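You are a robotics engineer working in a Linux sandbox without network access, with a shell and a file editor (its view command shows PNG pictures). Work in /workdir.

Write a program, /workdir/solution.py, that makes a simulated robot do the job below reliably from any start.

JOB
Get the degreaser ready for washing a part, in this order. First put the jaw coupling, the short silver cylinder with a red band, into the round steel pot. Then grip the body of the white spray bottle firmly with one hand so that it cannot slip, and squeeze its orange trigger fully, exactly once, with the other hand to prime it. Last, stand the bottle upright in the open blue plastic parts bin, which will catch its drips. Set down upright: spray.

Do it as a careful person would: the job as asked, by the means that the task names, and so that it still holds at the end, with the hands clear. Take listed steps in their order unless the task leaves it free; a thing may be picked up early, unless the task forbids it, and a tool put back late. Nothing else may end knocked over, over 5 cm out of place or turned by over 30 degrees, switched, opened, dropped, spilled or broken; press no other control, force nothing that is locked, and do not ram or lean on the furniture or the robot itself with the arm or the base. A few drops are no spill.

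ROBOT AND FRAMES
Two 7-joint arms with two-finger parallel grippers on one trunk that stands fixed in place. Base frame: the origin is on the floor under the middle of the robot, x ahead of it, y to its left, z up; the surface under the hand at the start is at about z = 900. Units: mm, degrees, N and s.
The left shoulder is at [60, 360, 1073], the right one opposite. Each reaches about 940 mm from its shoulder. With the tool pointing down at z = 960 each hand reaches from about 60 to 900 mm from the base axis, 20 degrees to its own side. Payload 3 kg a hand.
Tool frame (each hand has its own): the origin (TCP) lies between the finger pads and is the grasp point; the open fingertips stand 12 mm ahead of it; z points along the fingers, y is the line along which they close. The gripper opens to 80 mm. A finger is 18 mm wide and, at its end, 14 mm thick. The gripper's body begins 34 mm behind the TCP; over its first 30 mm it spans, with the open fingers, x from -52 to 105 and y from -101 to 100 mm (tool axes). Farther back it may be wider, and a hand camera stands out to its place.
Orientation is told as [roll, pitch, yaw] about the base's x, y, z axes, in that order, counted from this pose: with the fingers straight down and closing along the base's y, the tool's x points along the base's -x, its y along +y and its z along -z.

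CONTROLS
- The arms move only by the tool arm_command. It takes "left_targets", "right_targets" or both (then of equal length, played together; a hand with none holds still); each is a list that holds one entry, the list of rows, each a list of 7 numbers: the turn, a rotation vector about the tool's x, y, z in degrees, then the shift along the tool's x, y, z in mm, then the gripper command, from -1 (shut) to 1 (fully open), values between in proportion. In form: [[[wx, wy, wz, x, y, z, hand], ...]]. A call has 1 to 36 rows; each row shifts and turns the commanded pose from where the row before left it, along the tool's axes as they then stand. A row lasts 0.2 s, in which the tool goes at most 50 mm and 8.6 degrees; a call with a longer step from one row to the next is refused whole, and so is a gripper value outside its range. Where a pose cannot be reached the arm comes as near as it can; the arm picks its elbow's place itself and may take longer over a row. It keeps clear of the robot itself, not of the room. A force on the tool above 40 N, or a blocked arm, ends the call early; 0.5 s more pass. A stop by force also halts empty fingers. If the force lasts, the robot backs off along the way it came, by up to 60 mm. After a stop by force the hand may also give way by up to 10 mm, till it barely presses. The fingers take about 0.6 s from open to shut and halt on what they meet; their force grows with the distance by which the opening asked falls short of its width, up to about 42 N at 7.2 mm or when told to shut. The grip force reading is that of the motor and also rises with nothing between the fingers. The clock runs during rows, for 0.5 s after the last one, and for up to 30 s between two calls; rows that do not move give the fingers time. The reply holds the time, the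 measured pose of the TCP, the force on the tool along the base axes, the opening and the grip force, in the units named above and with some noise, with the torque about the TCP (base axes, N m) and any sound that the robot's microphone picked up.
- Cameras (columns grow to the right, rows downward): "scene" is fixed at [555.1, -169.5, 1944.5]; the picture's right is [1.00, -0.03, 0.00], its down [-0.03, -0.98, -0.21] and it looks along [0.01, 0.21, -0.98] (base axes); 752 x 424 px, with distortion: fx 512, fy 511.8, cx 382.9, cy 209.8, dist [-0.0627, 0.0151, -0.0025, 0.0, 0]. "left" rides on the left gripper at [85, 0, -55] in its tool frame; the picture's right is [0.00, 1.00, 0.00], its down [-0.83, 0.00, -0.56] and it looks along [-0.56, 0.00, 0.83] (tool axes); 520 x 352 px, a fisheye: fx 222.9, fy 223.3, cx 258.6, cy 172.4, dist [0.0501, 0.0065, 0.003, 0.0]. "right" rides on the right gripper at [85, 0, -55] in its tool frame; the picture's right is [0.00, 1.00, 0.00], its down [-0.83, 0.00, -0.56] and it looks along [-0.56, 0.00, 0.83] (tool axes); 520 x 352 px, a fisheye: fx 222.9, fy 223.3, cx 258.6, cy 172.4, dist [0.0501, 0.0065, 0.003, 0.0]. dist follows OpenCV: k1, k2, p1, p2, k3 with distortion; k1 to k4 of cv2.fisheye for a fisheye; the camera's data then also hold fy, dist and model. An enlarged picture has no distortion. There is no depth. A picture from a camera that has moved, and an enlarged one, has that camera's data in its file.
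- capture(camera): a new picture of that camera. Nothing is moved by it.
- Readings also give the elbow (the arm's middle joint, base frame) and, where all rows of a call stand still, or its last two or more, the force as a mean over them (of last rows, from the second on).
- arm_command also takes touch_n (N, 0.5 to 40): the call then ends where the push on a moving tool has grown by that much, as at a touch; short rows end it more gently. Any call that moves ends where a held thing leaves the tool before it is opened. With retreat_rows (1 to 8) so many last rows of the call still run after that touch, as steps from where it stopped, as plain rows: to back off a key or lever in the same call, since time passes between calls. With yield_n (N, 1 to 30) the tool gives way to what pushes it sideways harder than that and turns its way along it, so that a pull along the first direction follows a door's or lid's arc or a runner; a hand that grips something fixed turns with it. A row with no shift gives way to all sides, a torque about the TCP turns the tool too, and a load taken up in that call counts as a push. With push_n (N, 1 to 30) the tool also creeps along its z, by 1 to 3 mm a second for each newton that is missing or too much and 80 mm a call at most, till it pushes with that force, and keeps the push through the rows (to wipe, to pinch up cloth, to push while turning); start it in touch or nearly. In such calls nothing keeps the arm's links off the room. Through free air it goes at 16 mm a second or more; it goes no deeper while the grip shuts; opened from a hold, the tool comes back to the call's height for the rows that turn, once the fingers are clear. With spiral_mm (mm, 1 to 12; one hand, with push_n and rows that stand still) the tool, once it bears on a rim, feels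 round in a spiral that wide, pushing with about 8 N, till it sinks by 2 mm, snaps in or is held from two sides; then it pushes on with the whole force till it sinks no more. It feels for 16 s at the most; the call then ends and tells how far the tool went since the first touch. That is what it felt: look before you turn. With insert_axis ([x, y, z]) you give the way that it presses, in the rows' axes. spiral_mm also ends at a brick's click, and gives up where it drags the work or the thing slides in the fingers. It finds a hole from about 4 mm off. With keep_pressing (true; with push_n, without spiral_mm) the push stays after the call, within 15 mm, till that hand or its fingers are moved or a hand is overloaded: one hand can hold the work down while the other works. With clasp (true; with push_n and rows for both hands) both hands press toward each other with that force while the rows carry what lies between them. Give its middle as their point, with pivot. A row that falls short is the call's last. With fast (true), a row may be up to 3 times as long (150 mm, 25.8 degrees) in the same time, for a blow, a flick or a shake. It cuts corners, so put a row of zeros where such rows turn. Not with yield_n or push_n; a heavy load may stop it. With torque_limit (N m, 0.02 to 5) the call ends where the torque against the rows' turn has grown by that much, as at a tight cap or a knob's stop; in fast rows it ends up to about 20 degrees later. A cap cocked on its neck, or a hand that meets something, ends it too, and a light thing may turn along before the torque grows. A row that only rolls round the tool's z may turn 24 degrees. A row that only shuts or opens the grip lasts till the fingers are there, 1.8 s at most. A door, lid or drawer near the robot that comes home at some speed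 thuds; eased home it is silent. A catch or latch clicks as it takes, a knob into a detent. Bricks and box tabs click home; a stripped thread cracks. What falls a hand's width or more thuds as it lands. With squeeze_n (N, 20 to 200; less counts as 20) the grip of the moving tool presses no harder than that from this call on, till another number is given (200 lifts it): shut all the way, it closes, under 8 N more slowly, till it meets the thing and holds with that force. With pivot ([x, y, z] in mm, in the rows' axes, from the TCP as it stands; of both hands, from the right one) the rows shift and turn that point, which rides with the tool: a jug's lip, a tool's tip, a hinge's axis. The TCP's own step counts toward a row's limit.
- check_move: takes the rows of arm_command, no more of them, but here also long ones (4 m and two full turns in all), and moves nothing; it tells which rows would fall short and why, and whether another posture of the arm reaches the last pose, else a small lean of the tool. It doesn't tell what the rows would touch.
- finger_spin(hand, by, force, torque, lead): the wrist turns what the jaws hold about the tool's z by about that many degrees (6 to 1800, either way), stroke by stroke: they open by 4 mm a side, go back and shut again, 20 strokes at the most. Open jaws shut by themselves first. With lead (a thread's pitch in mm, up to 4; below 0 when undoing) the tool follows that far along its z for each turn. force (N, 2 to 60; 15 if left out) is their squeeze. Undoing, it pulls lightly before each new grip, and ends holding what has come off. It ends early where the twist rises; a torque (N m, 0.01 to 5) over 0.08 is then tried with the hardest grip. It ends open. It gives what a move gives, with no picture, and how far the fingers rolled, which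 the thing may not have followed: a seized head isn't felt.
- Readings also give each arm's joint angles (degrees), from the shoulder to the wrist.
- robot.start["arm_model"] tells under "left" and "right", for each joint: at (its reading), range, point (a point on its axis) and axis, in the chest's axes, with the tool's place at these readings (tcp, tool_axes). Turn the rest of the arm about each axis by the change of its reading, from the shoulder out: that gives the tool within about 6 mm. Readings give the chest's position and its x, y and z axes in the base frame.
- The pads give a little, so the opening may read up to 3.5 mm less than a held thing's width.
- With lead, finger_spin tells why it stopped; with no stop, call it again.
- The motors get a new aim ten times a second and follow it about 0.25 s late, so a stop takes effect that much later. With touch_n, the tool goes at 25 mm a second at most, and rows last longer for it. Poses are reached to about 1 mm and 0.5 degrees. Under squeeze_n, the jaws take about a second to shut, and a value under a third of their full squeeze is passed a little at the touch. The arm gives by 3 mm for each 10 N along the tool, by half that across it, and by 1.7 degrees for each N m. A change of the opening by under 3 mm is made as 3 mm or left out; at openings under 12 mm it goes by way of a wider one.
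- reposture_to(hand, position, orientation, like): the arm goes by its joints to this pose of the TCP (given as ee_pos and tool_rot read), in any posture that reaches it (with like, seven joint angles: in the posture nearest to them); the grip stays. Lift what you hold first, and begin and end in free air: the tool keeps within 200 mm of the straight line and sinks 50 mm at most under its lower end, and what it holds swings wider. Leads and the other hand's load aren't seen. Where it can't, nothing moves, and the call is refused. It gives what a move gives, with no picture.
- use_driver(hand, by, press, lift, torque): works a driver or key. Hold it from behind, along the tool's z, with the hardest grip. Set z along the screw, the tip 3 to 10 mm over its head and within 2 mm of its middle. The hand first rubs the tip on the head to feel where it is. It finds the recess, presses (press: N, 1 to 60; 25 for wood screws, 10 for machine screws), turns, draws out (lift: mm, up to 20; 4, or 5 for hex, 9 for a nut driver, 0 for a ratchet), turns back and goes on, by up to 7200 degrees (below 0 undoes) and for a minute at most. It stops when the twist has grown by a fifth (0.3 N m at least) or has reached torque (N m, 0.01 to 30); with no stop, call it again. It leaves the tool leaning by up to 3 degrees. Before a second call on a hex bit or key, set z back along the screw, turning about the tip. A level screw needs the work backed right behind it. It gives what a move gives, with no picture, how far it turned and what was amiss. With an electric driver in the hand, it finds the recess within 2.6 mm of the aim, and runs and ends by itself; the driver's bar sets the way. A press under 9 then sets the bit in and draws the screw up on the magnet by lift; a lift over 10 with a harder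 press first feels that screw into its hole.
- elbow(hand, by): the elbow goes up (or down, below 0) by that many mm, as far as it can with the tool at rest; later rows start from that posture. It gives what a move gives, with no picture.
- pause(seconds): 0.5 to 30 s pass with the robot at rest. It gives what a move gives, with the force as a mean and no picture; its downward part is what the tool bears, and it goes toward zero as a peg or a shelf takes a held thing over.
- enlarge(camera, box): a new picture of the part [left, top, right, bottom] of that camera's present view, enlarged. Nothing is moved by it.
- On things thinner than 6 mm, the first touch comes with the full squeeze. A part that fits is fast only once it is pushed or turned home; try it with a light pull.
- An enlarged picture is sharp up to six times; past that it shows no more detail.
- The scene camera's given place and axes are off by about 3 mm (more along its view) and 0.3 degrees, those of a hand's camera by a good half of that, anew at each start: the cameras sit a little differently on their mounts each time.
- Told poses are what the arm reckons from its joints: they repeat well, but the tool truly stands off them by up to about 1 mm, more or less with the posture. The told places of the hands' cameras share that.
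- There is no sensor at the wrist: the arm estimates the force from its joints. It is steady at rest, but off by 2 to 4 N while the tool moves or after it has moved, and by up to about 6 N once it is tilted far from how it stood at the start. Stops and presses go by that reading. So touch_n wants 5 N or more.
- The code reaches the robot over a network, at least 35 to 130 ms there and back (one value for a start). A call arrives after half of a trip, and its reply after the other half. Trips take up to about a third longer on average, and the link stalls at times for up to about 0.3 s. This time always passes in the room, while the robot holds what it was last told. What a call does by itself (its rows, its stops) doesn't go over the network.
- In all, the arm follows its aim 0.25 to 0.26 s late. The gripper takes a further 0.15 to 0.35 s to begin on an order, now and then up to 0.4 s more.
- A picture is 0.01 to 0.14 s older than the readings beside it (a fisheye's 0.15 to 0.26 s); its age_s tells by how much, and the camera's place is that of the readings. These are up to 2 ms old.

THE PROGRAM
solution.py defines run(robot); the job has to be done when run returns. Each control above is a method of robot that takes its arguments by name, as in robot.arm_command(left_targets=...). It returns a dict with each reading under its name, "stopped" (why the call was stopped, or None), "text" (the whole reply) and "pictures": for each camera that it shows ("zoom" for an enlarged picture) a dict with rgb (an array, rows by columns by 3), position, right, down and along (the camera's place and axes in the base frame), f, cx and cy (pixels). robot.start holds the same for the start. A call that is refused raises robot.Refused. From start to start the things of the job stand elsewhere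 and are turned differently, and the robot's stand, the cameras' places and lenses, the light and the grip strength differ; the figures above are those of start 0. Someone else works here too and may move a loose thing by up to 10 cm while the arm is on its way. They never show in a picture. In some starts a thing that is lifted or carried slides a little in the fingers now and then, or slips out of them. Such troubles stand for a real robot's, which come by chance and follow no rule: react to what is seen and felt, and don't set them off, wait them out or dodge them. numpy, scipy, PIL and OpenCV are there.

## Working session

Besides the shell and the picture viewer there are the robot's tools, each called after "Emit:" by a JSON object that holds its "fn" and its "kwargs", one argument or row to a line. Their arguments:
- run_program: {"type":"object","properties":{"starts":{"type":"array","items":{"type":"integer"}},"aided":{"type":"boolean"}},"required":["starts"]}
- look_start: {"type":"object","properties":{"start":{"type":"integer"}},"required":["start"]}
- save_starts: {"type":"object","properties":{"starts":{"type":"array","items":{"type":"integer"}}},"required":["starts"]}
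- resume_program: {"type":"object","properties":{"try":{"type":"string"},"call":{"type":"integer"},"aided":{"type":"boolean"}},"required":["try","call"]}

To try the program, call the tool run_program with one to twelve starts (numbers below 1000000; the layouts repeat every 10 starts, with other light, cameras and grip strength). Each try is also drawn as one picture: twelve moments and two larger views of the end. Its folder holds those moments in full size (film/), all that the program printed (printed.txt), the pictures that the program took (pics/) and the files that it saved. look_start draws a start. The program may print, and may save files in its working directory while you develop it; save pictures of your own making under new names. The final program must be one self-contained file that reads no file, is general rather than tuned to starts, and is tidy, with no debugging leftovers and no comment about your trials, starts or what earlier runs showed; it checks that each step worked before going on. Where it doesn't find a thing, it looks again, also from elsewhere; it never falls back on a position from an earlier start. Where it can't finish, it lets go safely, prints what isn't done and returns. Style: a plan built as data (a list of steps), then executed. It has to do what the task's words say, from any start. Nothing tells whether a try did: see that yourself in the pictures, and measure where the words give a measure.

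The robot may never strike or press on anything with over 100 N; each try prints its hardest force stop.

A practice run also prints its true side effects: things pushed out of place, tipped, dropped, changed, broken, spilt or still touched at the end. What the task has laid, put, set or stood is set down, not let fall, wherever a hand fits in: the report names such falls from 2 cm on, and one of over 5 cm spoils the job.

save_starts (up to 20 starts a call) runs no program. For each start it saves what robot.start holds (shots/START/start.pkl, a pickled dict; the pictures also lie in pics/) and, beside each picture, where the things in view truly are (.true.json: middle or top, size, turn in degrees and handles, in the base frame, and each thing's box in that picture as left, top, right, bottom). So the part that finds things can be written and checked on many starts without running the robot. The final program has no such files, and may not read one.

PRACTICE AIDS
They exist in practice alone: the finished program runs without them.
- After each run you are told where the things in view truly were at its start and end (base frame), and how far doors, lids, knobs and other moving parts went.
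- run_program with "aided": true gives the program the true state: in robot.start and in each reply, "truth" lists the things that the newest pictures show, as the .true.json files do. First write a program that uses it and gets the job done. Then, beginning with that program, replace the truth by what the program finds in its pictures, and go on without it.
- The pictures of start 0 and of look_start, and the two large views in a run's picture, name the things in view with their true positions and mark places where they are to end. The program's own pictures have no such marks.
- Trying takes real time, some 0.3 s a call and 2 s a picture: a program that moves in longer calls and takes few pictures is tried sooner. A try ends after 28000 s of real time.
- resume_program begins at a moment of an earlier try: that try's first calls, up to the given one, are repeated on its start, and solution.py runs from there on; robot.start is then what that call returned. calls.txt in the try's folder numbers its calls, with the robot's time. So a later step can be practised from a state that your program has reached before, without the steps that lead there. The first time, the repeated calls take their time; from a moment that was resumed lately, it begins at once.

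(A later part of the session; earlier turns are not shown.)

View /tmp/m0.png

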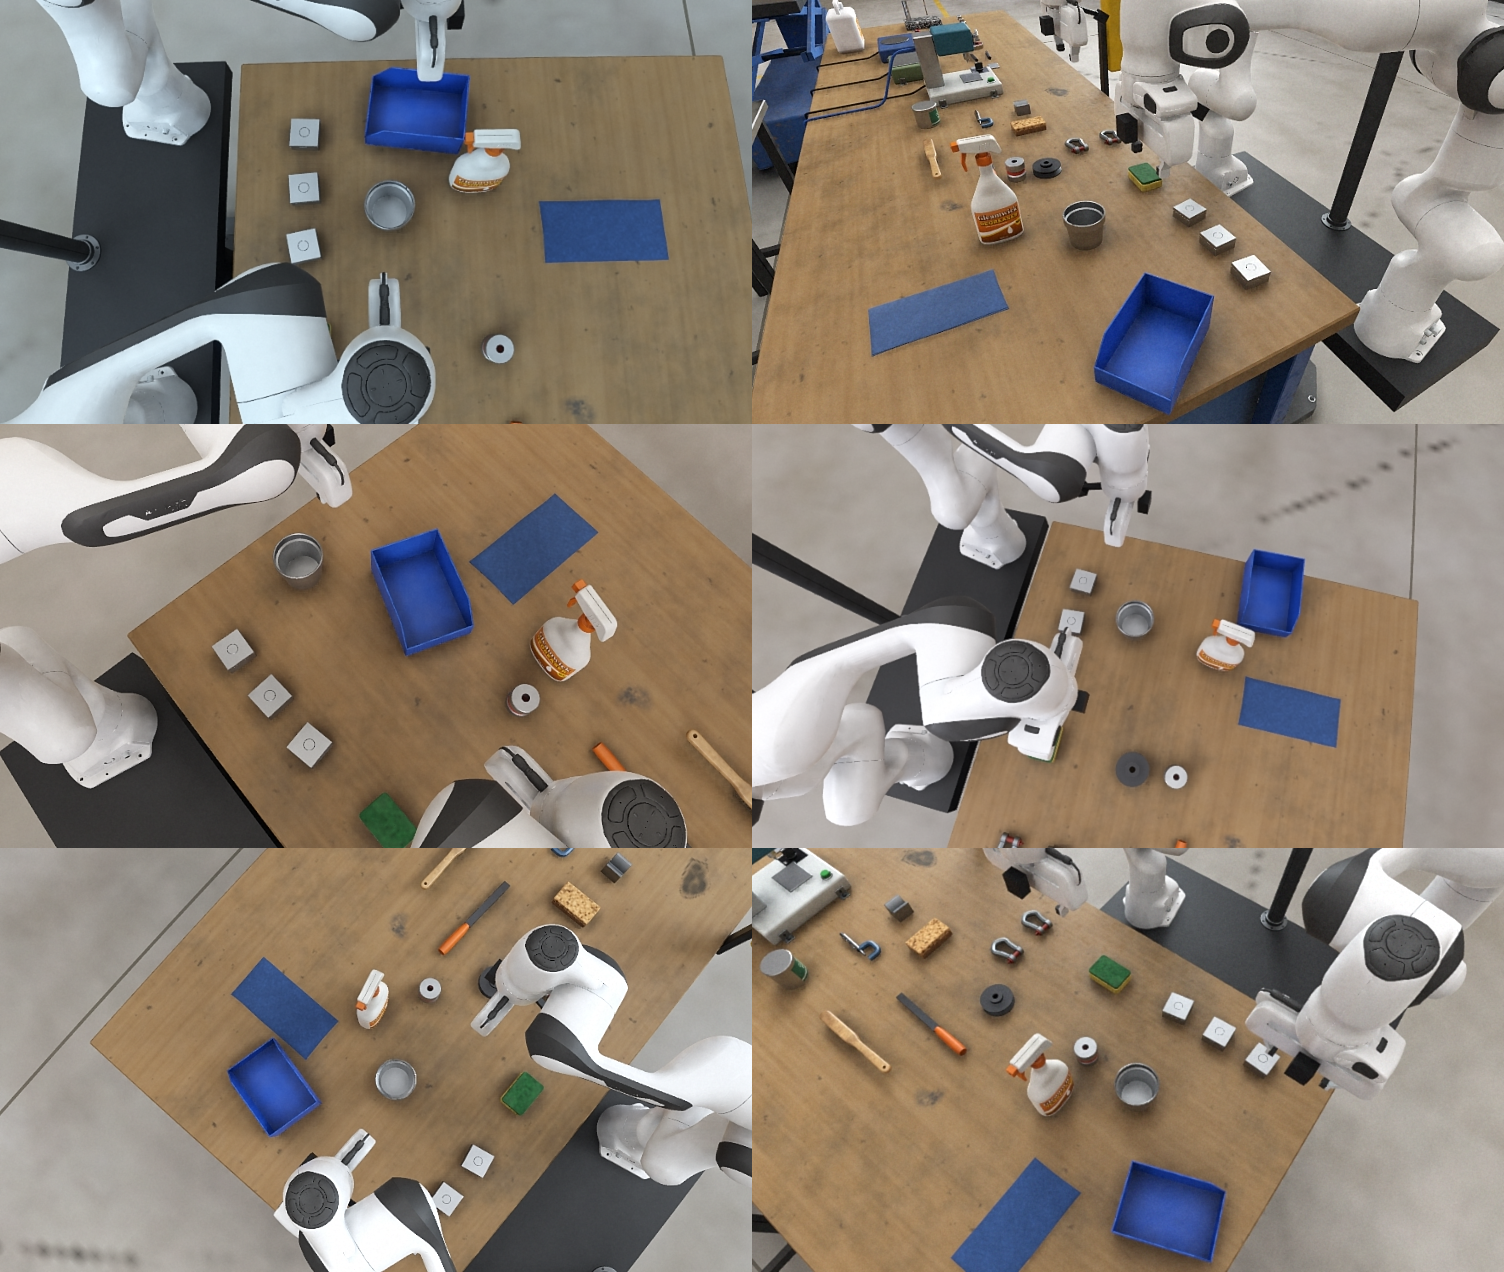

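View /tmp/m1.png

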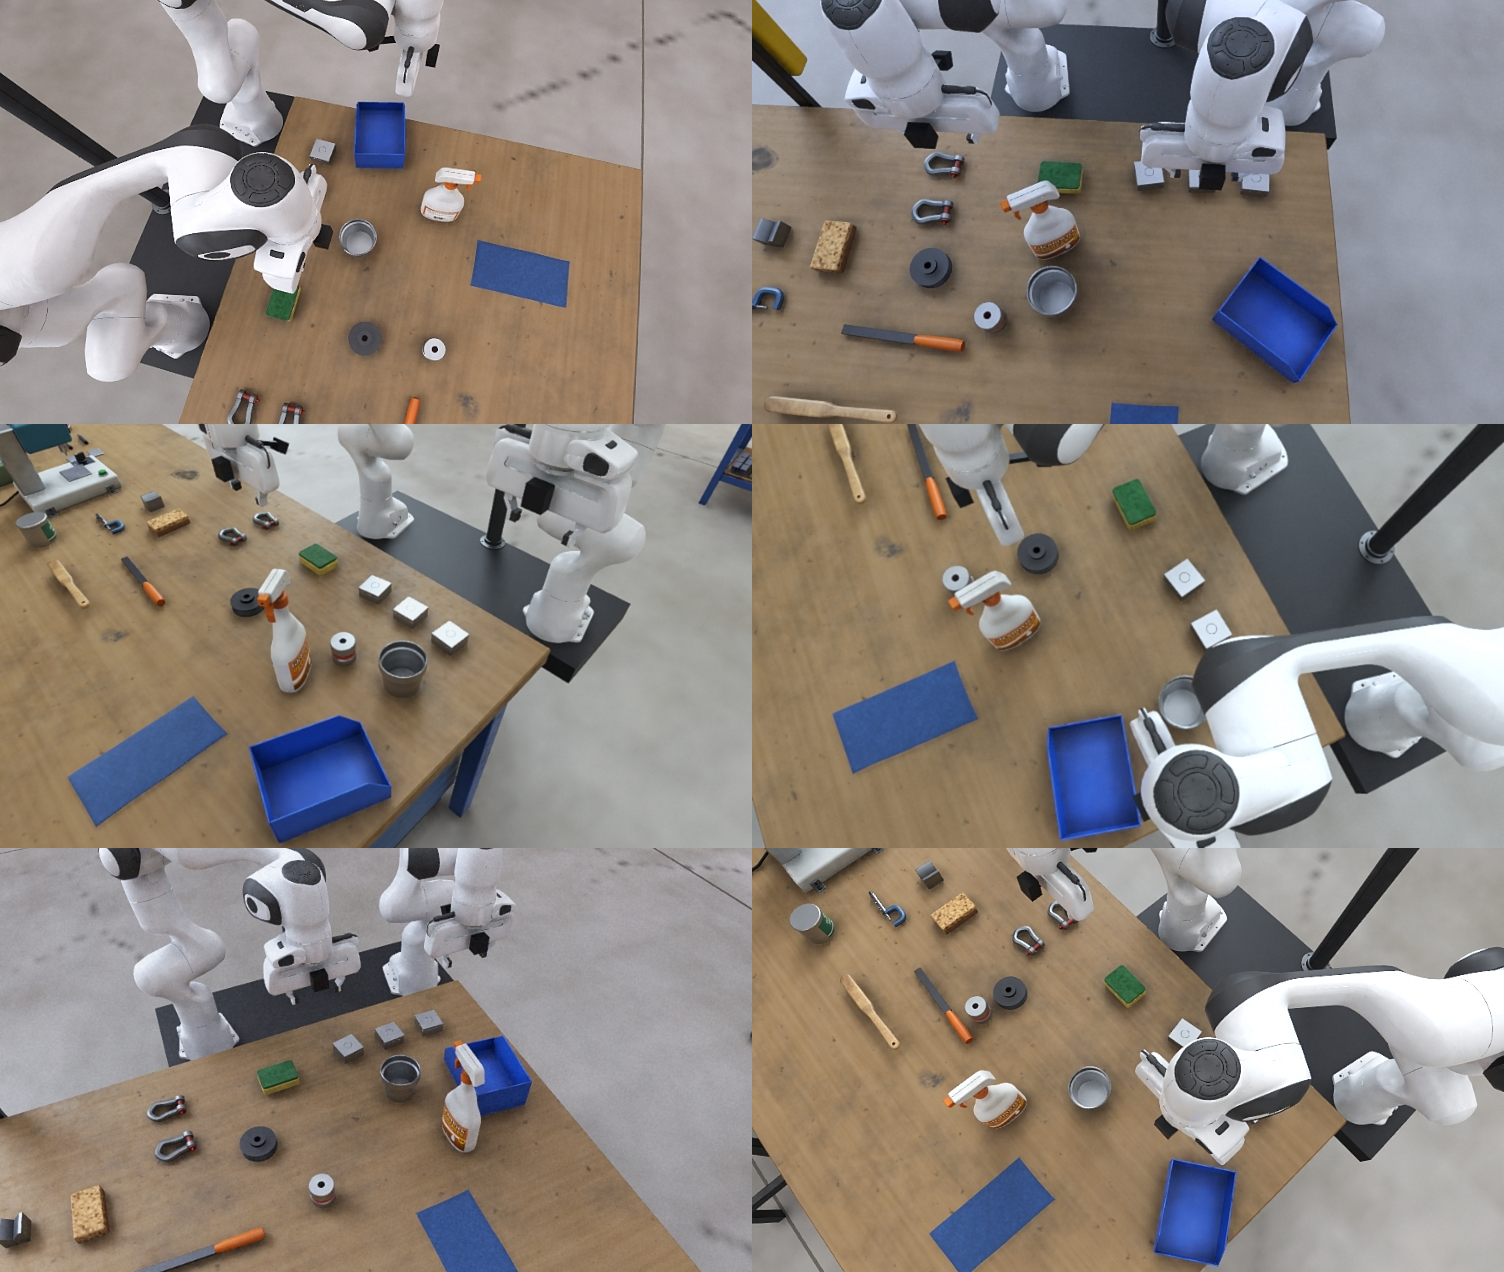

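```bash
cd /workdir; cat > lst.py <<'E'
import json,pickle,sys,glob,os
import numpy as np
ids=sorted(int(os.path.basename(p)) for p in glob.glob('shots/*'))
for i in ids:
    d=pickle.load(open(f'shots/{i}/start.pkl','rb'))
    T={}
    for c in ['scene','left','right']:
        for t in json.load(open(f'shots/{i}/pics/000_{c}.true.json'))['things']:
            k=t['name']+('_top' if 'top' in t else '')
            T.setdefault(k,t)
    print('== start',i,'L',d['left_ee_pos'],d['left_tool_rot'],'R',d['right_ee_pos'],d['right_tool_rot'],'chest',d['chest position'],'cam',d['pictures']['scene']['position'],d['pictures']['scene']['f'],d['pictures']['scene']['rgb'].shape, d['pictures']['left']['rgb'].shape,d['pictures']['left']['f'],d['pictures']['left']['model'])
    for k in ['jaw coupling','oil pot','degreaser spray','blue parts bin','belt pulley']:
        t=T.get(k)
        if t: print('   ',k,t['centre'],t['size'],t['yaw'],t['foot_top_z'])
        else: print('   ',k,None)
    t=T.get('degreaser spray trigger')
    if t: print('    trig',t['centre'],t['handles'],t['axis'],t['pivot'],t['shut_open'])
E
python3 lst.py
```

```text
== start 0 L [635.8, 279.4, 1193.9] [0.0, 0.0, 0.0] R [559.6, -218.4, 1247.4] [0.0, 0.0, 0.0] chest [-0.0, -0.1, 1073.0] cam [ 555.1 -169.5 1944.5] 512.0 (424, 752, 3) (352, 520, 3) 222.9 fisheye
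    jaw coupling [775.0, -229.0, 928.0] [52.0, 52.0, 56.0] 113.0 [900.0, 956.0]
    oil pot [574.0, 49.0, 940.0] [98.0, 93.0, 80.0] -29.0 [900.0, 980.0]
    degreaser spray [752.0, 116.0, 1035.0] [111.0, 58.0, 270.0] 1.0 [900.0, 1170.0]
    blue parts bin [635.0, 256.0, 945.0] [140.0, 200.0, 90.0] -98.0 [900.0, 990.0]
    belt pulley [591.0, -320.0, 915.0] [84.0, 84.0, 30.0] -93.0 [900.0, 930.0]
    trig [715.0, 115.0, 1125.0] [[708.0, 115.0, 1120.0]] [0.02, -1.0, 0.0] [719.0, 115.0, 1148.0] [0.0, 20.0]
== start 1 L [560.2, 89.4, 1216.5] [-0.1, -0.1, -0.1] R [540.4, -348.7, 1274.9] [0.0, 0.0, 0.0] chest [0.0, -0.1, 1073.1] cam [ 883.8  661.9 1592.6] 440.9 (424, 752, 3) (352, 520, 3) 222.9 fisheye
    jaw coupling [690.0, -462.0, 928.0] [52.0, 52.0, 56.0] 85.0 [900.0, 956.0]
    oil pot [616.0, -112.0, 940.0] [98.0, 93.0, 80.0] -19.0 [900.0, 980.0]
    degreaser spray [796.0, -220.0, 1035.0] [111.0, 58.0, 270.0] 179.0 [900.0, 1170.0]
    blue parts bin [626.0, 244.0, 945.0] [140.0, 200.0, 90.0] 126.0 [900.0, 990.0]
    belt pulley [600.0, -456.0, 915.0] [84.0, 84.0, 30.0] -93.0 [900.0, 930.0]
    trig [833.0, -221.0, 1125.0] [[840.0, -221.0, 1120.0]] [0.02, 1.0, 0.0] [829.0, -221.0, 1148.0] [0.0, 20.0]
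== start 2 L [605.4, 307.5, 1221.8] [0.0, -0.1, 0.0] R [518.7, -282.8, 1226.6] [0.0, 0.2, -0.3] chest [0.1, -0.1, 1072.9] cam [ 374.2 -147.3 1929. ] 544.3 (424, 752, 3) (352, 520, 3) 222.9 fisheye
    jaw coupling [705.0, -166.0, 928.0] [52.0, 52.0, 56.0] -61.0 [900.0, 956.0]
    oil pot [559.0, 322.0, 940.0] [98.0, 93.0, 80.0] 90.0 [900.0, 980.0]
    degreaser spray [818.0, -140.0, 1035.0] [111.0, 58.0, 270.0] -99.0 [900.0, 1170.0]
    blue parts bin [702.0, 117.0, 945.0] [140.0, 200.0, 90.0] -20.0 [900.0, 990.0]
    belt pulley [600.0, -321.0, 915.0] [84.0, 84.0, 30.0] -93.0 [900.0, 930.0]
    trig [824.0, -103.0, 1125.0] [[825.0, -97.0, 1120.0]] [-0.99, 0.15, 0.0] [823.0, -107.0, 1148.0] [0.0, 20.0]
== start 3 L [509.9, 290.9, 1191.1] [0.0, 0.0, 0.0] R [500.5, -129.8, 1256.5] [-0.1, 0.0, -0.1] chest [0.1, -0.0, 1072.9] cam [ 648.4 -171.2 1953.7] 400.4 (424, 752, 3) (352, 520, 3) 222.9 fisheye
    jaw coupling [756.0, -225.0, 928.0] [52.0, 52.0, 56.0] -11.0 [900.0, 956.0]
    oil pot [569.0, 132.0, 940.0] [98.0, 93.0, 80.0] -155.0 [900.0, 980.0]
    degreaser spray [799.0, 96.0, 1035.0] [111.0, 58.0, 270.0] -8.0 [900.0, 1170.0]
    blue parts bin None
    belt pulley [650.0, -234.0, 915.0] [84.0, 84.0, 30.0] -93.0 [900.0, 930.0]
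    trig [762.0, 101.0, 1125.0] [[755.0, 102.0, 1120.0]] [-0.13, -0.99, 0.0] [766.0, 100.0, 1148.0] [0.0, 20.0]
== start 4 L [594.3, 188.8, 1298.9] [0.0, 0.0, -0.1] R [566.2, -273.4, 1273.9] [0.0, 0.0, 0.0] chest [0.1, 0.2, 1073.1] cam [ 591.5   58.  2269.2] 544.3 (424, 752, 3) (352, 520, 3) 222.9 fisheye
    jaw coupling [713.0, -268.0, 928.0] [52.0, 52.0, 56.0] -34.0 [900.0, 956.0]
    oil pot [631.0, -39.0, 940.0] [98.0, 93.0, 80.0] -26.0 [900.0, 980.0]
    degreaser spray [792.0, -142.0, 1035.0] [111.0, 58.0, 270.0] -75.0 [900.0, 1170.0]
    blue parts bin [849.0, 167.0, 945.0] [140.0, 200.0, 90.0] 77.0 [900.0, 990.0]
    belt pulley [600.0, -399.0, 915.0] [84.0, 84.0, 30.0] -93.0 [900.0, 930.0]
    trig [783.0, -106.0, 1125.0] [[781.0, -99.0, 1120.0]] [-0.97, -0.25, 0.0] [784.0, -110.0, 1148.0] [0.0, 20.0]
== start 5 L [554.6, 273.0, 1254.7] [0.0, 0.0, 0.0] R [550.4, -246.5, 1279.6] [0.0, 0.0, -0.1] chest [-0.1, 0.0, 1072.9] cam [ 907.   226.7 1858.9] 433.1 (424, 752, 3) (352, 520, 3) 222.9 fisheye
    jaw coupling [633.0, -123.0, 928.0] [52.0, 52.0, 56.0] -78.0 [900.0, 956.0]
    oil pot [642.0, 31.0, 940.0] [98.0, 93.0, 80.0] 53.0 [900.0, 980.0]
    degreaser spray [758.0, -119.0, 1035.0] [111.0, 58.0, 270.0] -178.0 [900.0, 1170.0]
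    blue parts bin [812.0, 240.0, 945.0] [140.0, 200.0, 90.0] -160.0 [900.0, 990.0]
    belt pulley [650.0, -406.0, 915.0] [84.0, 84.0, 30.0] -93.0 [900.0, 930.0]
    trig [795.0, -118.0, 1125.0] [[802.0, -117.0, 1120.0]] [-0.04, 1.0, 0.0] [791.0, -118.0, 1148.0] [0.0, 20.0]
== start 6 L [573.0, 329.2, 1213.8] [0.0, 0.0, 0.0] R [469.8, -121.3, 1266.9] [0.0, 0.0, 0.0] chest [-0.0, 0.2, 1072.8] cam [ 646.  -261.3 1958.5] 393.8 (424, 752, 3) (352, 520, 3) 222.9 fisheye
    jaw coupling [773.0, -247.0, 928.0] [52.0, 52.0, 56.0] -154.0 [900.0, 956.0]
    oil pot [523.0, -22.0, 940.0] [98.0, 93.0, 80.0] 19.0 [900.0, 980.0]
    degreaser spray [721.0, 122.0, 1035.0] [111.0, 58.0, 270.0] -177.0 [900.0, 1170.0]
    blue parts bin [502.0, 312.0, 945.0] [140.0, 200.0, 90.0] -168.0 [900.0, 990.0]
    belt pulley [600.0, -261.0, 915.0] [84.0, 84.0, 30.0] -93.0 [900.0, 930.0]
    trig [758.0, 124.0, 1125.0] [[765.0, 124.0, 1120.0]] [-0.05, 1.0, 0.0] [754.0, 124.0, 1148.0] [0.0, 20.0]
== start 7 L [555.2, 71.6, 1238.9] [0.0, 0.0, 0.0] R [521.7, -345.7, 1252.4] [0.0, 0.0, 0.0] chest [-0.1, 0.0, 1073.0] cam [ 915.9  -10.7 1924.5] 494.5 (424, 752, 3) (352, 520, 3) 222.9 fisheye
    jaw coupling [749.0, -318.0, 928.0] [52.0, 52.0, 56.0] -164.0 [900.0, 956.0]
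    oil pot [695.0, -194.0, 940.0] [98.0, 93.0, 80.0] -6.0 [900.0, 980.0]
    degreaser spray [574.0, -213.0, 1035.0] [111.0, 58.0, 270.0] 121.0 [900.0, 1170.0]
    blue parts bin [718.0, 249.0, 945.0] [140.0, 200.0, 90.0] 144.0 [900.0, 990.0]
    belt pulley [650.0, -472.0, 915.0] [84.0, 84.0, 30.0] -93.0 [900.0, 930.0]
    trig [593.0, -245.0, 1125.0] [[597.0, -250.0, 1120.0]] [0.86, 0.52, 0.0] [591.0, -241.0, 1148.0] [0.0, 20.0]
== start 8 L [471.8, 411.6, 1285.7] [0.0, 0.0, 0.0] R [647.1, -135.4, 1200.8] [0.0, 0.0, 0.0] chest [0.1, -0.1, 1073.1] cam [1045.3  645.7 1652.2] 443.9 (424, 752, 3) (352, 520, 3) 222.9 fisheye
    jaw coupling [649.0, 133.0, 928.0] [52.0, 52.0, 56.0] -96.0 [900.0, 956.0]
    oil pot [611.0, 271.0, 940.0] [98.0, 93.0, 80.0] -123.0 [900.0, 980.0]
    degreaser spray [756.0, 94.0, 1035.0] [111.0, 58.0, 270.0] -146.0 [900.0, 1170.0]
    blue parts bin None
    belt pulley [700.0, -166.0, 915.0] [84.0, 84.0, 30.0] -93.0 [900.0, 930.0]
    trig [787.0, 115.0, 1125.0] [[792.0, 119.0, 1120.0]] [-0.55, 0.83, 0.0] [783.0, 112.0, 1148.0] [0.0, 20.0]
== start 9 L [571.6, 284.5, 1215.9] [0.0, -0.1, 0.0] R [630.4, -223.5, 1201.0] [-0.1, -0.1, 0.0] chest [-0.0, -0.1, 1072.8] cam [ 616.4  259.9 1960.6] 544.3 (424, 752, 3) (352, 520, 3) 222.9 fisheye
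    jaw coupling [770.0, -253.0, 928.0] [52.0, 52.0, 56.0] -48.0 [900.0, 956.0]
    oil pot [469.0, 163.0, 940.0] [98.0, 93.0, 80.0] 77.0 [900.0, 980.0]
    degreaser spray [706.0, -118.0, 1035.0] [111.0, 58.0, 270.0] -170.0 [900.0, 1170.0]
    blue parts bin [675.0, 209.0, 945.0] [140.0, 200.0, 90.0] -15.0 [900.0, 990.0]
    belt pulley [600.0, -253.0, 915.0] [84.0, 84.0, 30.0] -93.0 [900.0, 930.0]
    trig [743.0, -111.0, 1125.0] [[749.0, -110.0, 1120.0]] [-0.17, 0.99, 0.0] [738.0, -112.0, 1148.0] [0.0, 20.0]
== start 10 L [528.0, 225.6, 1229.5] [0.0, 0.0, 0.0] R [472.7, -110.3, 1202.1] [-0.1, 0.0, -0.1] chest [0.1, -0.1, 1073.0] cam [1340.1 -339.8 1961.8] 544.3 (424, 752, 3) (352, 520, 3) 222.9 fisheye
    jaw coupling [775.0, -229.0, 928.0] [52.0, 52.0, 56.0] 113.0 [900.0, 956.0]
    oil pot [574.0, 49.0, 940.0] [98.0, 93.0, 80.0] -29.0 [900.0, 980.0]
    degreaser spray [752.0, 116.0, 1035.0] [111.0, 58.0, 270.0] 1.0 [900.0, 1170.0]
    blue parts bin [635.0, 256.0, 945.0] [140.0, 200.0, 90.0] -98.0 [900.0, 990.0]
    belt pulley [591.0, -320.0, 915.0] [84.0, 84.0, 30.0] -93.0 [900.0, 930.0]
    trig [715.0, 115.0, 1125.0] [[708.0, 115.0, 1120.0]] [0.02, -1.0, 0.0] [719.0, 115.0, 1148.0] [0.0, 20.0]
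== start 11 L [555.3, 89.7, 1235.8] [0.0, 0.1, 0.0] R [455.8, -360.5, 1277.5] [0.1, -0.2, -0.2] chest [-0.1, 0.1, 1072.9] cam [ 708.8  141.4 1999.2] 465.2 (424, 752, 3) (352, 520, 3) 222.9 fisheye
    jaw coupling [690.0, -462.0, 928.0] [52.0, 52.0, 56.0] 85.0 [900.0, 956.0]
    oil pot [616.0, -112.0, 940.0] [98.0, 93.0, 80.0] -19.0 [900.0, 980.0]
    degreaser spray [796.0, -220.0, 1035.0] [111.0, 58.0, 270.0] 179.0 [900.0, 1170.0]
    blue parts bin [626.0, 244.0, 945.0] [140.0, 200.0, 90.0] 126.0 [900.0, 990.0]
    belt pulley [600.0, -456.0, 915.0] [84.0, 84.0, 30.0] -93.0 [900.0, 930.0]
    trig [833.0, -221.0, 1125.0] [[840.0, -221.0, 1120.0]] [0.02, 1.0, 0.0] [829.0, -221.0, 1148.0] [0.0, 20.0]
== start 12 L [535.0, 191.3, 1285.4] [0.0, 0.0, 0.0] R [451.8, -178.0, 1282.1] [0.0, 0.0, -0.1] chest [-0.0, 0.0, 1073.1] cam [ 572.4  337.8 1917.7] 467.7 (424, 752, 3) (352, 520, 3) 222.9 fisheye
    jaw coupling [705.0, -166.0, 928.0] [52.0, 52.0, 56.0] -61.0 [900.0, 956.0]
    oil pot [559.0, 322.0, 940.0] [98.0, 93.0, 80.0] 90.0 [900.0, 980.0]
    degreaser spray [818.0, -140.0, 1035.0] [111.0, 58.0, 270.0] -99.0 [900.0, 1170.0]
    blue parts bin [702.0, 117.0, 945.0] [140.0, 200.0, 90.0] -20.0 [900.0, 990.0]
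    belt pulley [600.0, -321.0, 915.0] [84.0, 84.0, 30.0] -93.0 [900.0, 930.0]
    trig [824.0, -103.0, 1125.0] [[825.0, -97.0, 1120.0]] [-0.99, 0.15, 0.0] [823.0, -108.0, 1148.0] [0.0, 20.0]
== start 13 L [463.2, 275.6, 1254.3] [0.0, -0.1, 0.0] R [496.5, -202.3, 1288.0] [0.1, 0.0, 0.0] chest [-0.1, -0.0, 1073.1] cam [ 591.2 -129.5 1962.4] 376.9 (424, 752, 3) (352, 520, 3) 222.9 fisheye
    jaw coupling [756.0, -225.0, 928.0] [52.0, 52.0, 56.0] -11.0 [900.0, 956.0]
    oil pot [569.0, 132.0, 940.0] [98.0, 93.0, 80.0] -155.0 [900.0, 980.0]
    degreaser spray [799.0, 96.0, 1035.0] [111.0, 58.0, 270.0] -8.0 [900.0, 1170.0]
    blue parts bin None
    belt pulley [650.0, -234.0, 915.0] [84.0, 84.0, 30.0] -93.0 [900.0, 930.0]
    trig [762.0, 101.0, 1125.0] [[755.0, 102.0, 1120.0]] [-0.13, -0.99, 0.0] [766.0, 101.0, 1148.0] [0.0, 20.0]
== start 14 L [474.8, 100.0, 1295.4] [0.0, 0.0, 0.0] R [501.9, -349.1, 1249.9] [0.0, 0.0, 0.0] chest [0.1, -0.1, 1073.0] cam [ 375.8  -21.4 1880.1] 474.4 (424, 752, 3) (352, 520, 3) 222.9 fisheye
    jaw coupling [713.0, -268.0, 928.0] [52.0, 52.0, 56.0] -34.0 [900.0, 956.0]
    oil pot [631.0, -39.0, 940.0] [98.0, 93.0, 80.0] -26.0 [900.0, 980.0]
    degreaser spray [792.0, -142.0, 1035.0] [111.0, 58.0, 270.0] -75.0 [900.0, 1170.0]
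    blue parts bin None
    belt pulley [600.0, -399.0, 915.0] [84.0, 84.0, 30.0] -93.0 [900.0, 930.0]
    trig [783.0, -106.0, 1125.0] [[781.0, -99.0, 1120.0]] [-0.97, -0.25, 0.0] [784.0, -110.0, 1148.0] [0.0, 20.0]
== start 15 L [506.4, 252.5, 1236.2] [0.0, 0.0, 0.0] R [533.3, -228.3, 1248.7] [0.0, 0.0, -0.1] chest [-0.2, -0.1, 1072.8] cam [ 654.9  214.6 1901.7] 440.3 (424, 752, 3) (352, 520, 3) 222.9 fisheye
    jaw coupling [633.0, -123.0, 928.0] [52.0, 52.0, 56.0] -78.0 [900.0, 956.0]
    oil pot [642.0, 31.0, 940.0] [98.0, 93.0, 80.0] 53.0 [900.0, 980.0]
    degreaser spray [758.0, -119.0, 1035.0] [111.0, 58.0, 270.0] -178.0 [900.0, 1170.0]
    blue parts bin [812.0, 240.0, 945.0] [140.0, 200.0, 90.0] -160.0 [900.0, 990.0]
    belt pulley [650.0, -406.0, 915.0] [84.0, 84.0, 30.0] -93.0 [900.0, 930.0]
    trig [795.0, -118.0, 1125.0] [[802.0, -117.0, 1120.0]] [-0.04, 1.0, 0.0] [791.0, -118.0, 1148.0] [0.0, 20.0]
== start 16 L [500.6, 230.1, 1234.8] [0.0, -0.1, 0.0] R [473.6, -104.1, 1285.1] [0.0, 0.0, -0.1] chest [0.0, 0.1, 1072.7] cam [1100.4  490.6 1686.2] 544.3 (424, 752, 3) (352, 520, 3) 222.9 fisheye
    jaw coupling [773.0, -247.0, 928.0] [52.0, 52.0, 56.0] -154.0 [900.0, 956.0]
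    oil pot [523.0, -22.0, 940.0] [98.0, 93.0, 80.0] 19.0 [900.0, 980.0]
    degreaser spray [722.0, 122.0, 1035.0] [111.0, 58.0, 270.0] -177.0 [900.0, 1170.0]
    blue parts bin [502.0, 312.0, 945.0] [140.0, 200.0, 90.0] -168.0 [900.0, 990.0]
    belt pulley [600.0, -261.0, 915.0] [84.0, 84.0, 30.0] -93.0 [900.0, 930.0]
    trig [758.0, 124.0, 1125.0] [[765.0, 124.0, 1120.0]] [-0.05, 1.0, 0.0] [754.0, 123.0, 1148.0] [0.0, 20.0]
== start 17 L [500.2, 140.3, 1287.4] [0.0, 0.0, 0.0] R [406.9, -343.7, 1292.6] [0.0, 0.0, 0.0] chest [-0.1, 0.1, 1073.1] cam [1168.9  526.8 2054.3] 544.3 (424, 752, 3) (352, 520, 3) 222.9 fisheye
    jaw coupling [749.0, -318.0, 928.0] [52.0, 52.0, 56.0] -164.0 [900.0, 956.0]
    oil pot [695.0, -194.0, 940.0] [98.0, 93.0, 80.0] -6.0 [900.0, 980.0]
    degreaser spray [574.0, -213.0, 1035.0] [111.0, 58.0, 270.0] 121.0 [900.0, 1170.0]
    blue parts bin [718.0, 249.0, 945.0] [140.0, 200.0, 90.0] 144.0 [900.0, 990.0]
    belt pulley None
    trig [593.0, -245.0, 1125.0] [[597.0, -251.0, 1120.0]] [0.86, 0.51, 0.0] [591.0, -241.0, 1148.0] [0.0, 20.0]
== start 18 L [410.1, 356.2, 1208.3] [0.0, 0.1, 0.1] R [512.1, -54.9, 1232.0] [0.0, 0.0, 0.0] chest [-0.2, 0.2, 1072.7] cam [ 612.8  407.  1893.1] 544.3 (424, 752, 3) (352, 520, 3) 222.9 fisheye
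    jaw coupling [649.0, 133.0, 928.0] [52.0, 52.0, 56.0] -96.0 [900.0, 956.0]
    oil pot [611.0, 271.0, 940.0] [98.0, 93.0, 80.0] -123.0 [900.0, 980.0]
    degreaser spray [756.0, 94.0, 1035.0] [111.0, 58.0, 270.0] -146.0 [900.0, 1170.0]
    blue parts bin None
    belt pulley [700.0, -166.0, 915.0] [84.0, 84.0, 30.0] -93.0 [900.0, 930.0]
    trig [787.0, 115.0, 1125.0] [[792.0, 118.0, 1120.0]] [-0.55, 0.83, 0.0] [783.0, 112.0, 1148.0] [0.0, 20.0]
== start 19 L [566.9, 218.1, 1230.4] [0.0, 0.0, 0.0] R [575.2, -228.5, 1258.4] [0.0, 0.0, 0.1] chest [0.1, 0.0, 1072.8] cam [1020.7  859.9 1861.1] 544.3 (424, 752, 3) (352, 520, 3) 222.9 fisheye
    jaw coupling [770.0, -253.0, 928.0] [52.0, 52.0, 56.0] -48.0 [900.0, 956.0]
    oil pot [469.0, 163.0, 940.0] [98.0, 93.0, 80.0] 77.0 [900.0, 980.0]
    degreaser spray [706.0, -118.0, 1035.0] [111.0, 58.0, 270.0] -170.0 [900.0, 1170.0]
    blue parts bin [675.0, 209.0, 945.0] [140.0, 200.0, 90.0] -15.0 [900.0, 990.0]
    belt pulley [600.0, -253.0, 915.0] [84.0, 84.0, 30.0] -93.0 [900.0, 930.0]
    trig [743.0, -111.0, 1125.0] [[749.0, -110.0, 1120.0]] [-0.17, 0.99, 0.0] [738.0, -112.0, 1148.0] [0.0, 20.0]
```

```bash
cd /workdir; for i in 3 8 14; do echo $i; python3 -c "
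import json
for c in ['scene','left','right']:
    print(c,[(t['name'],t.get('centre',t.get('top'))) for t in json.load(open('shots/$i/pics/000_%s.true.json'%c))['things']])
"; done; python3 -c "
from PIL import Image
import numpy as np
ims=[Image.open(f'shots/{i}/pics/000_scene.png').convert('RGB') for i in range(12,20)]
W=Image.new('RGB',(752*2,424*4))
for i,im in enumerate(ims): W.paste(im,((i%2)*752,(i//2)*424))
W.save(f'/tmp/m2.png')
"
```

```text
3
scene [('jaw coupling', [756.0, -225.0, 928.0]), ('oil pot', [569.0, 132.0, 940.0]), ('degreaser spray', [799.0, 96.0, 1035.0]), ('degreaser spray trigger', [762.0, 101.0, 1125.0]), ('blue parts bin', [908.0, 296.0, 904.0]), ('housing blank', [400.0, 220.0, 915.0]), ('housing blank', [400.0, 100.0, 915.0]), ('sponge', [420.0, -220.0, 916.0]), ('housing blank', [400.0, -20.0, 915.0]), ('belt pulley', [650.0, -234.0, 915.0])]
left [('jaw coupling', [756.0, -225.0, 928.0]), ('oil pot', [569.0, 132.0, 940.0]), ('degreaser spray', [799.0, 96.0, 1035.0]), ('degreaser spray trigger', [762.0, 101.0, 1125.0]), ('blue parts bin', [908.0, 296.0, 904.0]), ('housing blank', [400.0, 220.0, 915.0]), ('housing blank', [400.0, 100.0, 915.0]), ('sponge', [420.0, -220.0, 916.0]), ('housing blank', [400.0, -20.0, 915.0]), ('belt pulley', [650.0, -234.0, 915.0])]
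right [('jaw coupling', [756.0, -225.0, 928.0]), ('oil pot', [569.0, 132.0, 940.0]), ('degreaser spray', [799.0, 96.0, 1035.0]), ('degreaser spray trigger', [762.0, 101.0, 1125.0]), ('blue parts bin', [908.0, 296.0, 904.0]), ('housing blank', [400.0, 220.0, 915.0]), ('housing blank', [400.0, 100.0, 915.0]), ('sponge', [420.0, -220.0, 916.0]), ('housing blank', [400.0, -20.0, 915.0]), ('belt pulley', [650.0, -234.0, 915.0])]
8
scene [('jaw coupling', [649.0, 133.0, 928.0]), ('oil pot', [611.0, 271.0, 940.0]), ('degreaser spray', [756.0, 94.0, 1035.0]), ('degreaser spray trigger', [787.0, 115.0, 1125.0]), ('blue parts bin', [874.0, 326.0, 904.0]), ('belt pulley', [700.0, -166.0, 915.0]), ('sponge', [470.0, -170.0, 916.0]), ('housing blank', [450.0, 30.0, 915.0]), ('housing blank', [450.0, 270.0, 915.0]), ('bow shackle', [570.0, -456.0, 910.0]), ('housing blank', [450.0, 150.0, 915.0])]
left [('jaw coupling', [649.0, 133.0, 928.0]), ('oil pot', [611.0, 271.0, 940.0]), ('degreaser spray', [756.0, 94.0, 1035.0]), ('degreaser spray trigger', [787.0, 115.0, 1125.0]), ('blue parts bin', [874.0, 326.0, 904.0]), ('belt pulley', [700.0, -166.0, 915.0]), ('sponge', [470.0, -170.0, 916.0]), ('housing blank', [450.0, 30.0, 915.0]), ('housing blank', [450.0, 270.0, 915.0]), ('bow shackle', [570.0, -456.0, 910.0]), ('housing blank', [450.0, 150.0, 915.0])]
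right [('jaw coupling', [649.0, 133.0, 928.0]), ('oil pot', [611.0, 271.0, 940.0]), ('degreaser spray', [756.0, 94.0, 1035.0]), ('degreaser spray trigger', [787.0, 115.0, 1125.0]), ('blue parts bin', [874.0, 326.0, 904.0]), ('belt pulley', [700.0, -166.0, 915.0]), ('sponge', [470.0, -170.0, 916.0]), ('housing blank', [450.0, 30.0, 915.0]), ('housing blank', [450.0, 270.0, 915.0]), ('bow shackle', [570.0, -456.0, 910.0]), ('housing blank', [450.0, 150.0, 915.0])]
14
scene [('jaw coupling', [713.0, -268.0, 928.0]), ('oil pot', [631.0, -39.0, 940.0]), ('degreaser spray', [792.0, -142.0, 1035.0]), ('degreaser spray trigger', [783.0, -106.0, 1125.0]), ('blue parts bin', [849.0, 167.0, 904.0]), ('belt pulley', [600.0, -399.0, 915.0]), ('bow shackle', [470.0, -506.0, 910.0]), ('sponge', [370.0, -220.0, 916.0]), ('housing blank', [350.0, 100.0, 915.0]), ('bow shackle', [350.0, -506.0, 910.0]), ('housing blank', [350.0, -20.0, 915.0]), ('housing blank', [350.0, 220.0, 915.0]), ('hand file', [750.0, -500.0, 911.0])]
left [('jaw coupling', [713.0, -268.0, 928.0]), ('oil pot', [631.0, -39.0, 940.0]), ('degreaser spray', [792.0, -142.0, 1035.0]), ('degreaser spray trigger', [783.0, -106.0, 1125.0]), ('blue parts bin', [849.0, 167.0, 904.0]), ('belt pulley', [600.0, -399.0, 915.0]), ('bow shackle', [470.0, -506.0, 910.0]), ('sponge', [370.0, -220.0, 916.0]), ('housing blank', [350.0, 100.0, 915.0]), ('bow shackle', [350.0, -506.0, 910.0]), ('housing blank', [350.0, -20.0, 915.0]), ('housing blank', [350.0, 220.0, 915.0]), ('hand file', [750.0, -500.0, 911.0])]
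right [('jaw coupling', [713.0, -268.0, 928.0]), ('oil pot', [631.0, -39.0, 940.0]), ('degreaser spray', [792.0, -142.0, 1035.0]), ('degreaser spray trigger', [783.0, -106.0, 1125.0]), ('blue parts bin', [849.0, 167.0, 904.0]), ('belt pulley', [600.0, -399.0, 915.0]), ('bow shackle', [470.0, -506.0, 910.0]), ('sponge', [370.0, -220.0, 916.0]), ('housing blank', [350.0, 100.0, 915.0]), ('bow shackle', [350.0, -506.0, 910.0]), ('housing blank', [350.0, -20.0, 915.0]), ('housing blank', [350.0, 220.0, 915.0]), ('hand file', [750.0, -500.0, 911.0])]
```

View /tmp/m2.png

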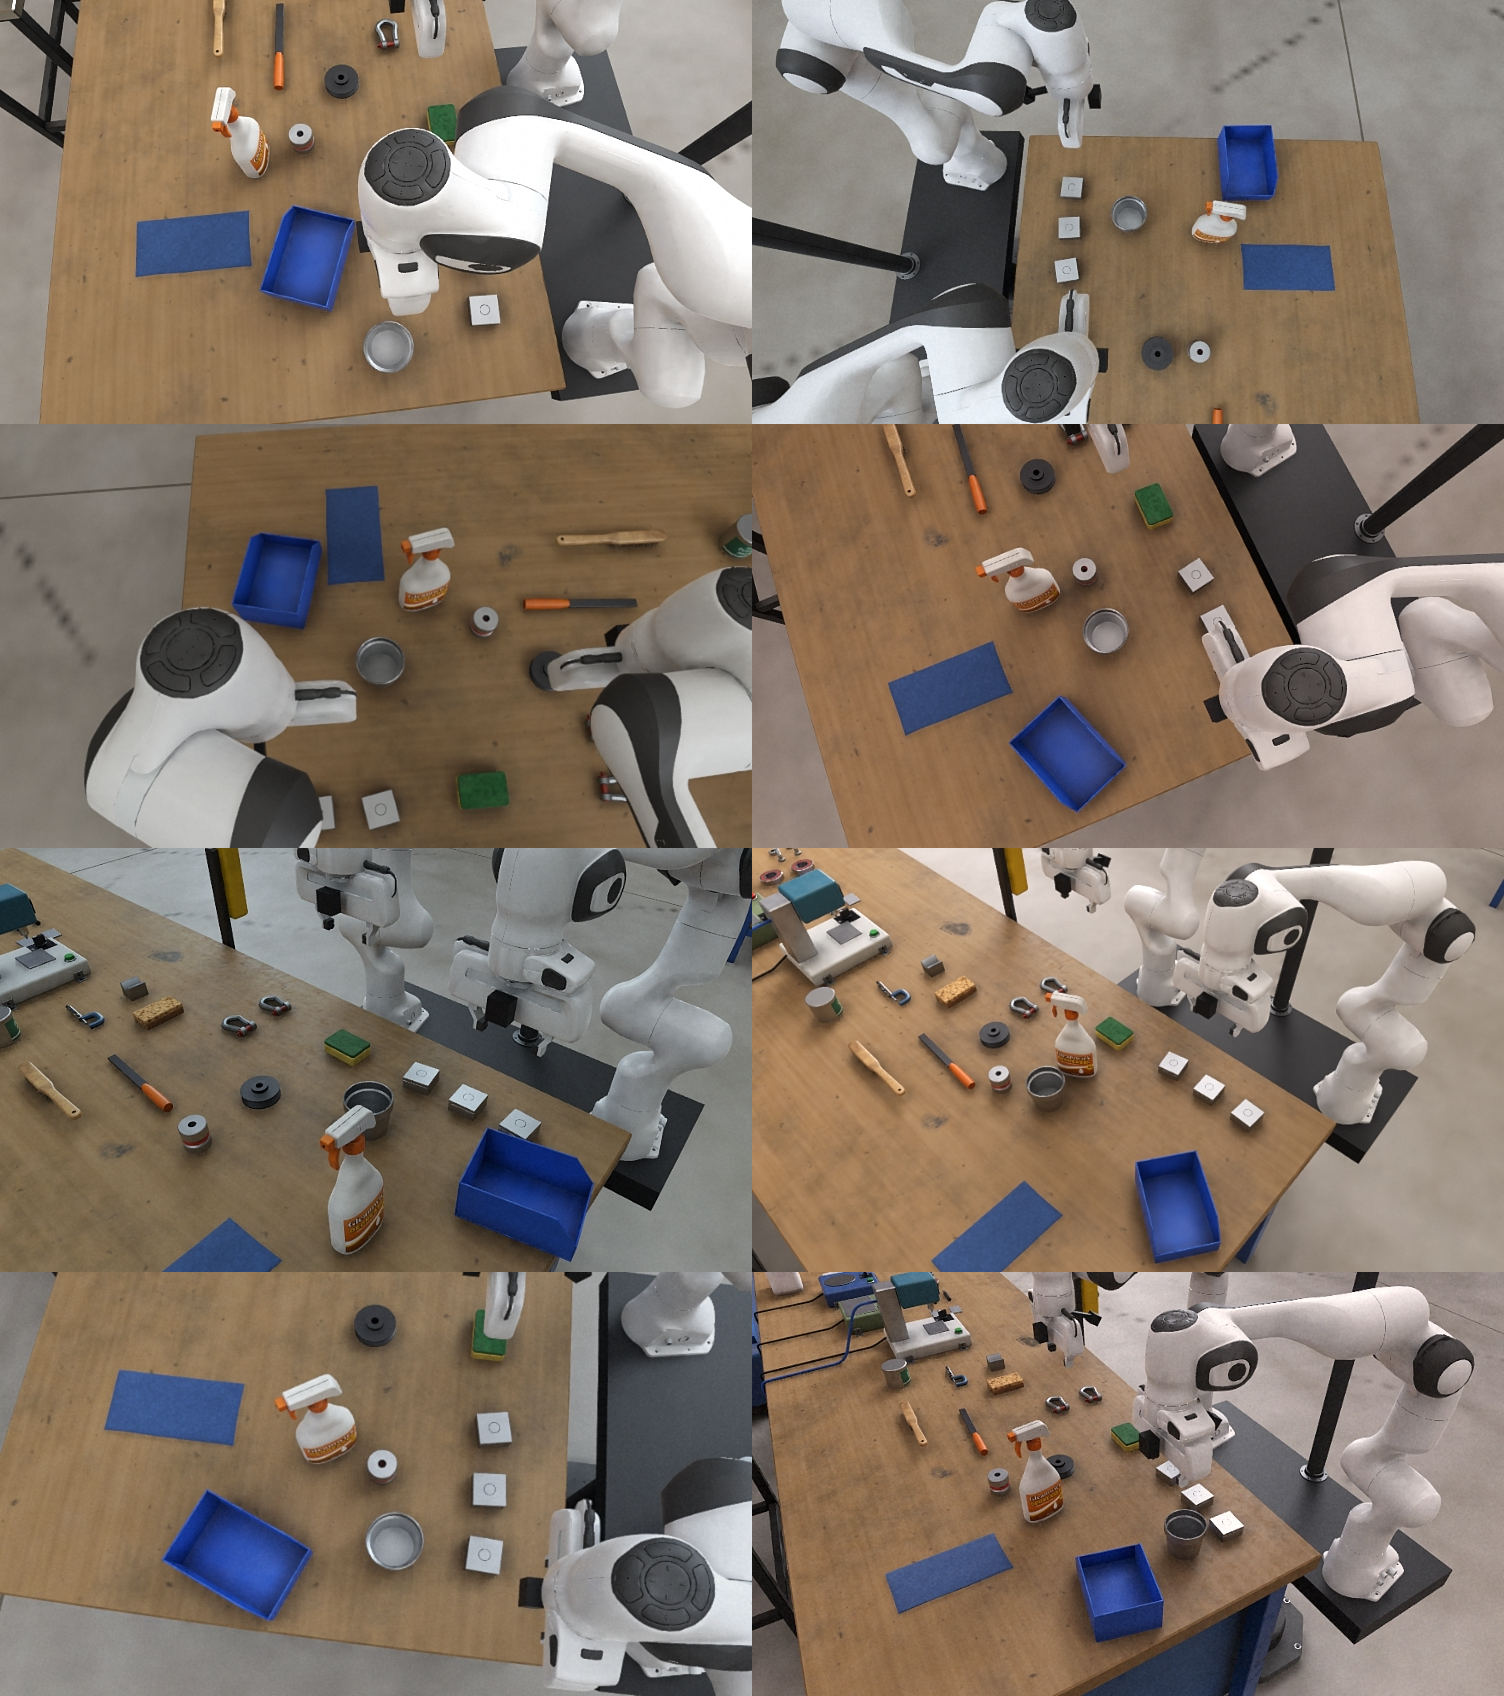

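Emit:
{"fn": "look_start", "kwargs": {
  "start": 3
}}

```text
time_s: 0.0
left_ee_pos: [509.9, 290.9, 1191.1]
left_tool_rot: [0.0, 0.0, 0.0]
left_force: [0.0, 0.0, 0.0]
left_wrist_torque: [0.0, 0.0, 0.0]
left_grip_width: 80.1
left_grasp_force: 0.2
left_joint angles: [2.7, -19.2, 5.2, 121.3, 1.7, 77.9, 7.2]
left_elbow: [33.9, 353.9, 1398.1]
right_ee_pos: [500.5, -129.8, 1256.5]
right_tool_rot: [-0.1, 0.0, -0.1]
right_force: [0.0, 0.0, 0.0]
right_wrist_torque: [0.0, 0.0, 0.0]
right_grip_width: 80.1
right_grasp_force: 0.0
right_joint angles: [19.6, -10.9, 7.1, 103.4, 1.3, 87.4, 26.6]
right_elbow: [76.0, -342.9, 1399.2]
chest position: [0.1, -0.0, 1072.9]
chest axes: [[1.0, -0.0002, 0.0], [0.0002, 1.0, 0.0], [0.0, 0.0, 1.0]]
pictures: runs/002_start3/pics/000_scene.png, runs/002_start3/pics/000_right.png, runs/002_start3/pics/000_left.png
```

```bash
mkdir -p /workdir/dev; cd /workdir; cat > dev/lib0.py <<'E'
import numpy as np, pickle, time
from scipy.spatial.transform import Rotation as Rot
R0=np.diag([-1.,1,-1])
def rot_of(rpy): return Rot.from_euler('xyz',rpy,degrees=True).as_matrix()@R0
def rpy_of(R):
    import warnings
    with warnings.catch_warnings():
        warnings.simplefilter('ignore')
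        return Rot.from_matrix(R@R0).as_euler('xyz',degrees=True)
def frame(heading,tilt,flip=False):
    """tool z points at heading, `tilt` degrees below horizontal; camera below unless flip"""
    R=Rot.from_euler('yz',[-(90-tilt),heading],degrees=True).as_matrix()@R0
    return R@np.diag([-1.,-1,1]) if flip else R
class B:
    def __init__(s,robot):
        s.r=robot; s.last=robot.start; s.g={'left':1.,'right':1.}; s.n=0
    def pose(s,h): return np.array(s.last[h+'_ee_pos']),rot_of(s.last[h+'_tool_rot'])
    def rows(s,h,p,R,step=40,turn=8,g=None):
        p0,Ra=s.pose(h); p=np.array(p,float)
        rv=Rot.from_matrix(Ra.T@R).as_rotvec()
        n=max(1,int(np.ceil(max(np.linalg.norm(p-p0)/step,np.degrees(np.linalg.norm(rv))/turn))))
        out=[];Rc=Ra
        for i in range(n):
            out.append([*np.degrees(rv/n),*(Rc.T@(p-p0)/n),s.g[h] if g is None else g])
            Rc=Rc@Rot.from_rotvec(rv/n).as_matrix()
        return [[float(v) for v in r] for r in out]
    def move(s,h,p,R,step=40,turn=8,**k):
        rows=s.rows(h,p,R,step,turn)
        for i in range(0,len(rows),36):
            s.last=s.r.arm_command(**{h+'_targets':[rows[i:i+36]]},**k)
            if s.last['stopped']: print('stopped',s.last['stopped']);break
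        q,Q=s.pose(h)
        print('move',h,np.round(p),'err',np.round(q-p,1),round(np.degrees(Rot.from_matrix(Q.T@R).magnitude()),1),s.last[h+'_joint angles'],'F',s.last[h+'_force'])
        return s.last
    def grip(s,h,g,n=1,**k):
        s.g[h]=g
        s.last=s.r.arm_command(**{h+'_targets':[[[0,0,0,0,0,0,g]]*n]},**k)
        print('grip',h,g,s.last[h+'_grip_width'],s.last[h+'_grasp_force'],s.last[h+'_force'],s.last['stopped'])
    def save(s,name,r):
        pickle.dump(r,open(name+'.pkl','wb'))
def truth(r,name):
    for t in r['truth']:
        if t['name']==name: return t
def project(c,P):
    P=np.atleast_2d(P)-c['position']
    x,y,z=P@c['right'],P@c['down'],P@c['along']
    d=c.get('dist')
    if c.get('model')=='fisheye':
        r=np.hypot(x,y)+1e-9; t=np.arctan2(r,z); td=t*(1+d[0]*t**2+d[1]*t**4+d[2]*t**6+d[3]*t**8)
        u,v=x/r*td,y/r*td
    else:
        u,v=x/z,y/z
        if d is not None:
            r2=u*u+v*v; k=1+d[0]*r2+d[1]*r2**2+d[4]*r2**3
            u,v=u*k+2*d[2]*u*v+d[3]*(r2+2*u*u),v*k+d[2]*(r2+2*v*v)+2*d[3]*u*v
    return np.stack([c['cx']+c['f']*u,c['cy']+c.get('fy',c['f'])*v],-1)
E
cat > dev/e1.py <<'E'
def run(robot):
    b=B(robot)
    print(type(robot.start['truth']), robot.start['truth'])
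    print([a for a in dir(robot) if not a.startswith('_')])
    c=np.array([752,116,1035.])
    def shot(h,name,P,half):
        r=robot.capture(camera=h); print(r['text']); cam=r['pictures'][h]
        u=project(cam,P)[0]
        box=[u[0]-half[0],u[1]-half[1],u[0]+half[0],u[1]+half[1]]
        z=robot.enlarge(camera=h,box=[int(v) for v in box]); print(z['text'],{k:(v if k!='rgb' else v.shape) for k,v in z['pictures']['zoom'].items()})
        b.save(name,{'full':cam,'zoom':z['pictures']['zoom']})
    r=b.move('right',[700,-150,1250],frame(90,60))
    print(r['text'], list(r['pictures']))
    b.move('right',[752,-120,1130],frame(90,34))
    shot('right','a',c,(100,100))
    shot('right','b',c+[0,0,95],(55,55))
    b.move('right',[752,-120,1250],frame(90,60))
    b.move('right',[500,-50,1250],frame(0,60))
    b.move('left',[550,450,1300],frame(0,90))
    b.move('right',[530,116,1150],frame(0,34))
    shot('right','c',c,(100,100))
    shot('right','d',c+[0,0,95],(55,55))
E
cat dev/lib0.py dev/e1.py > solution.py
```

```text
(no output)
```

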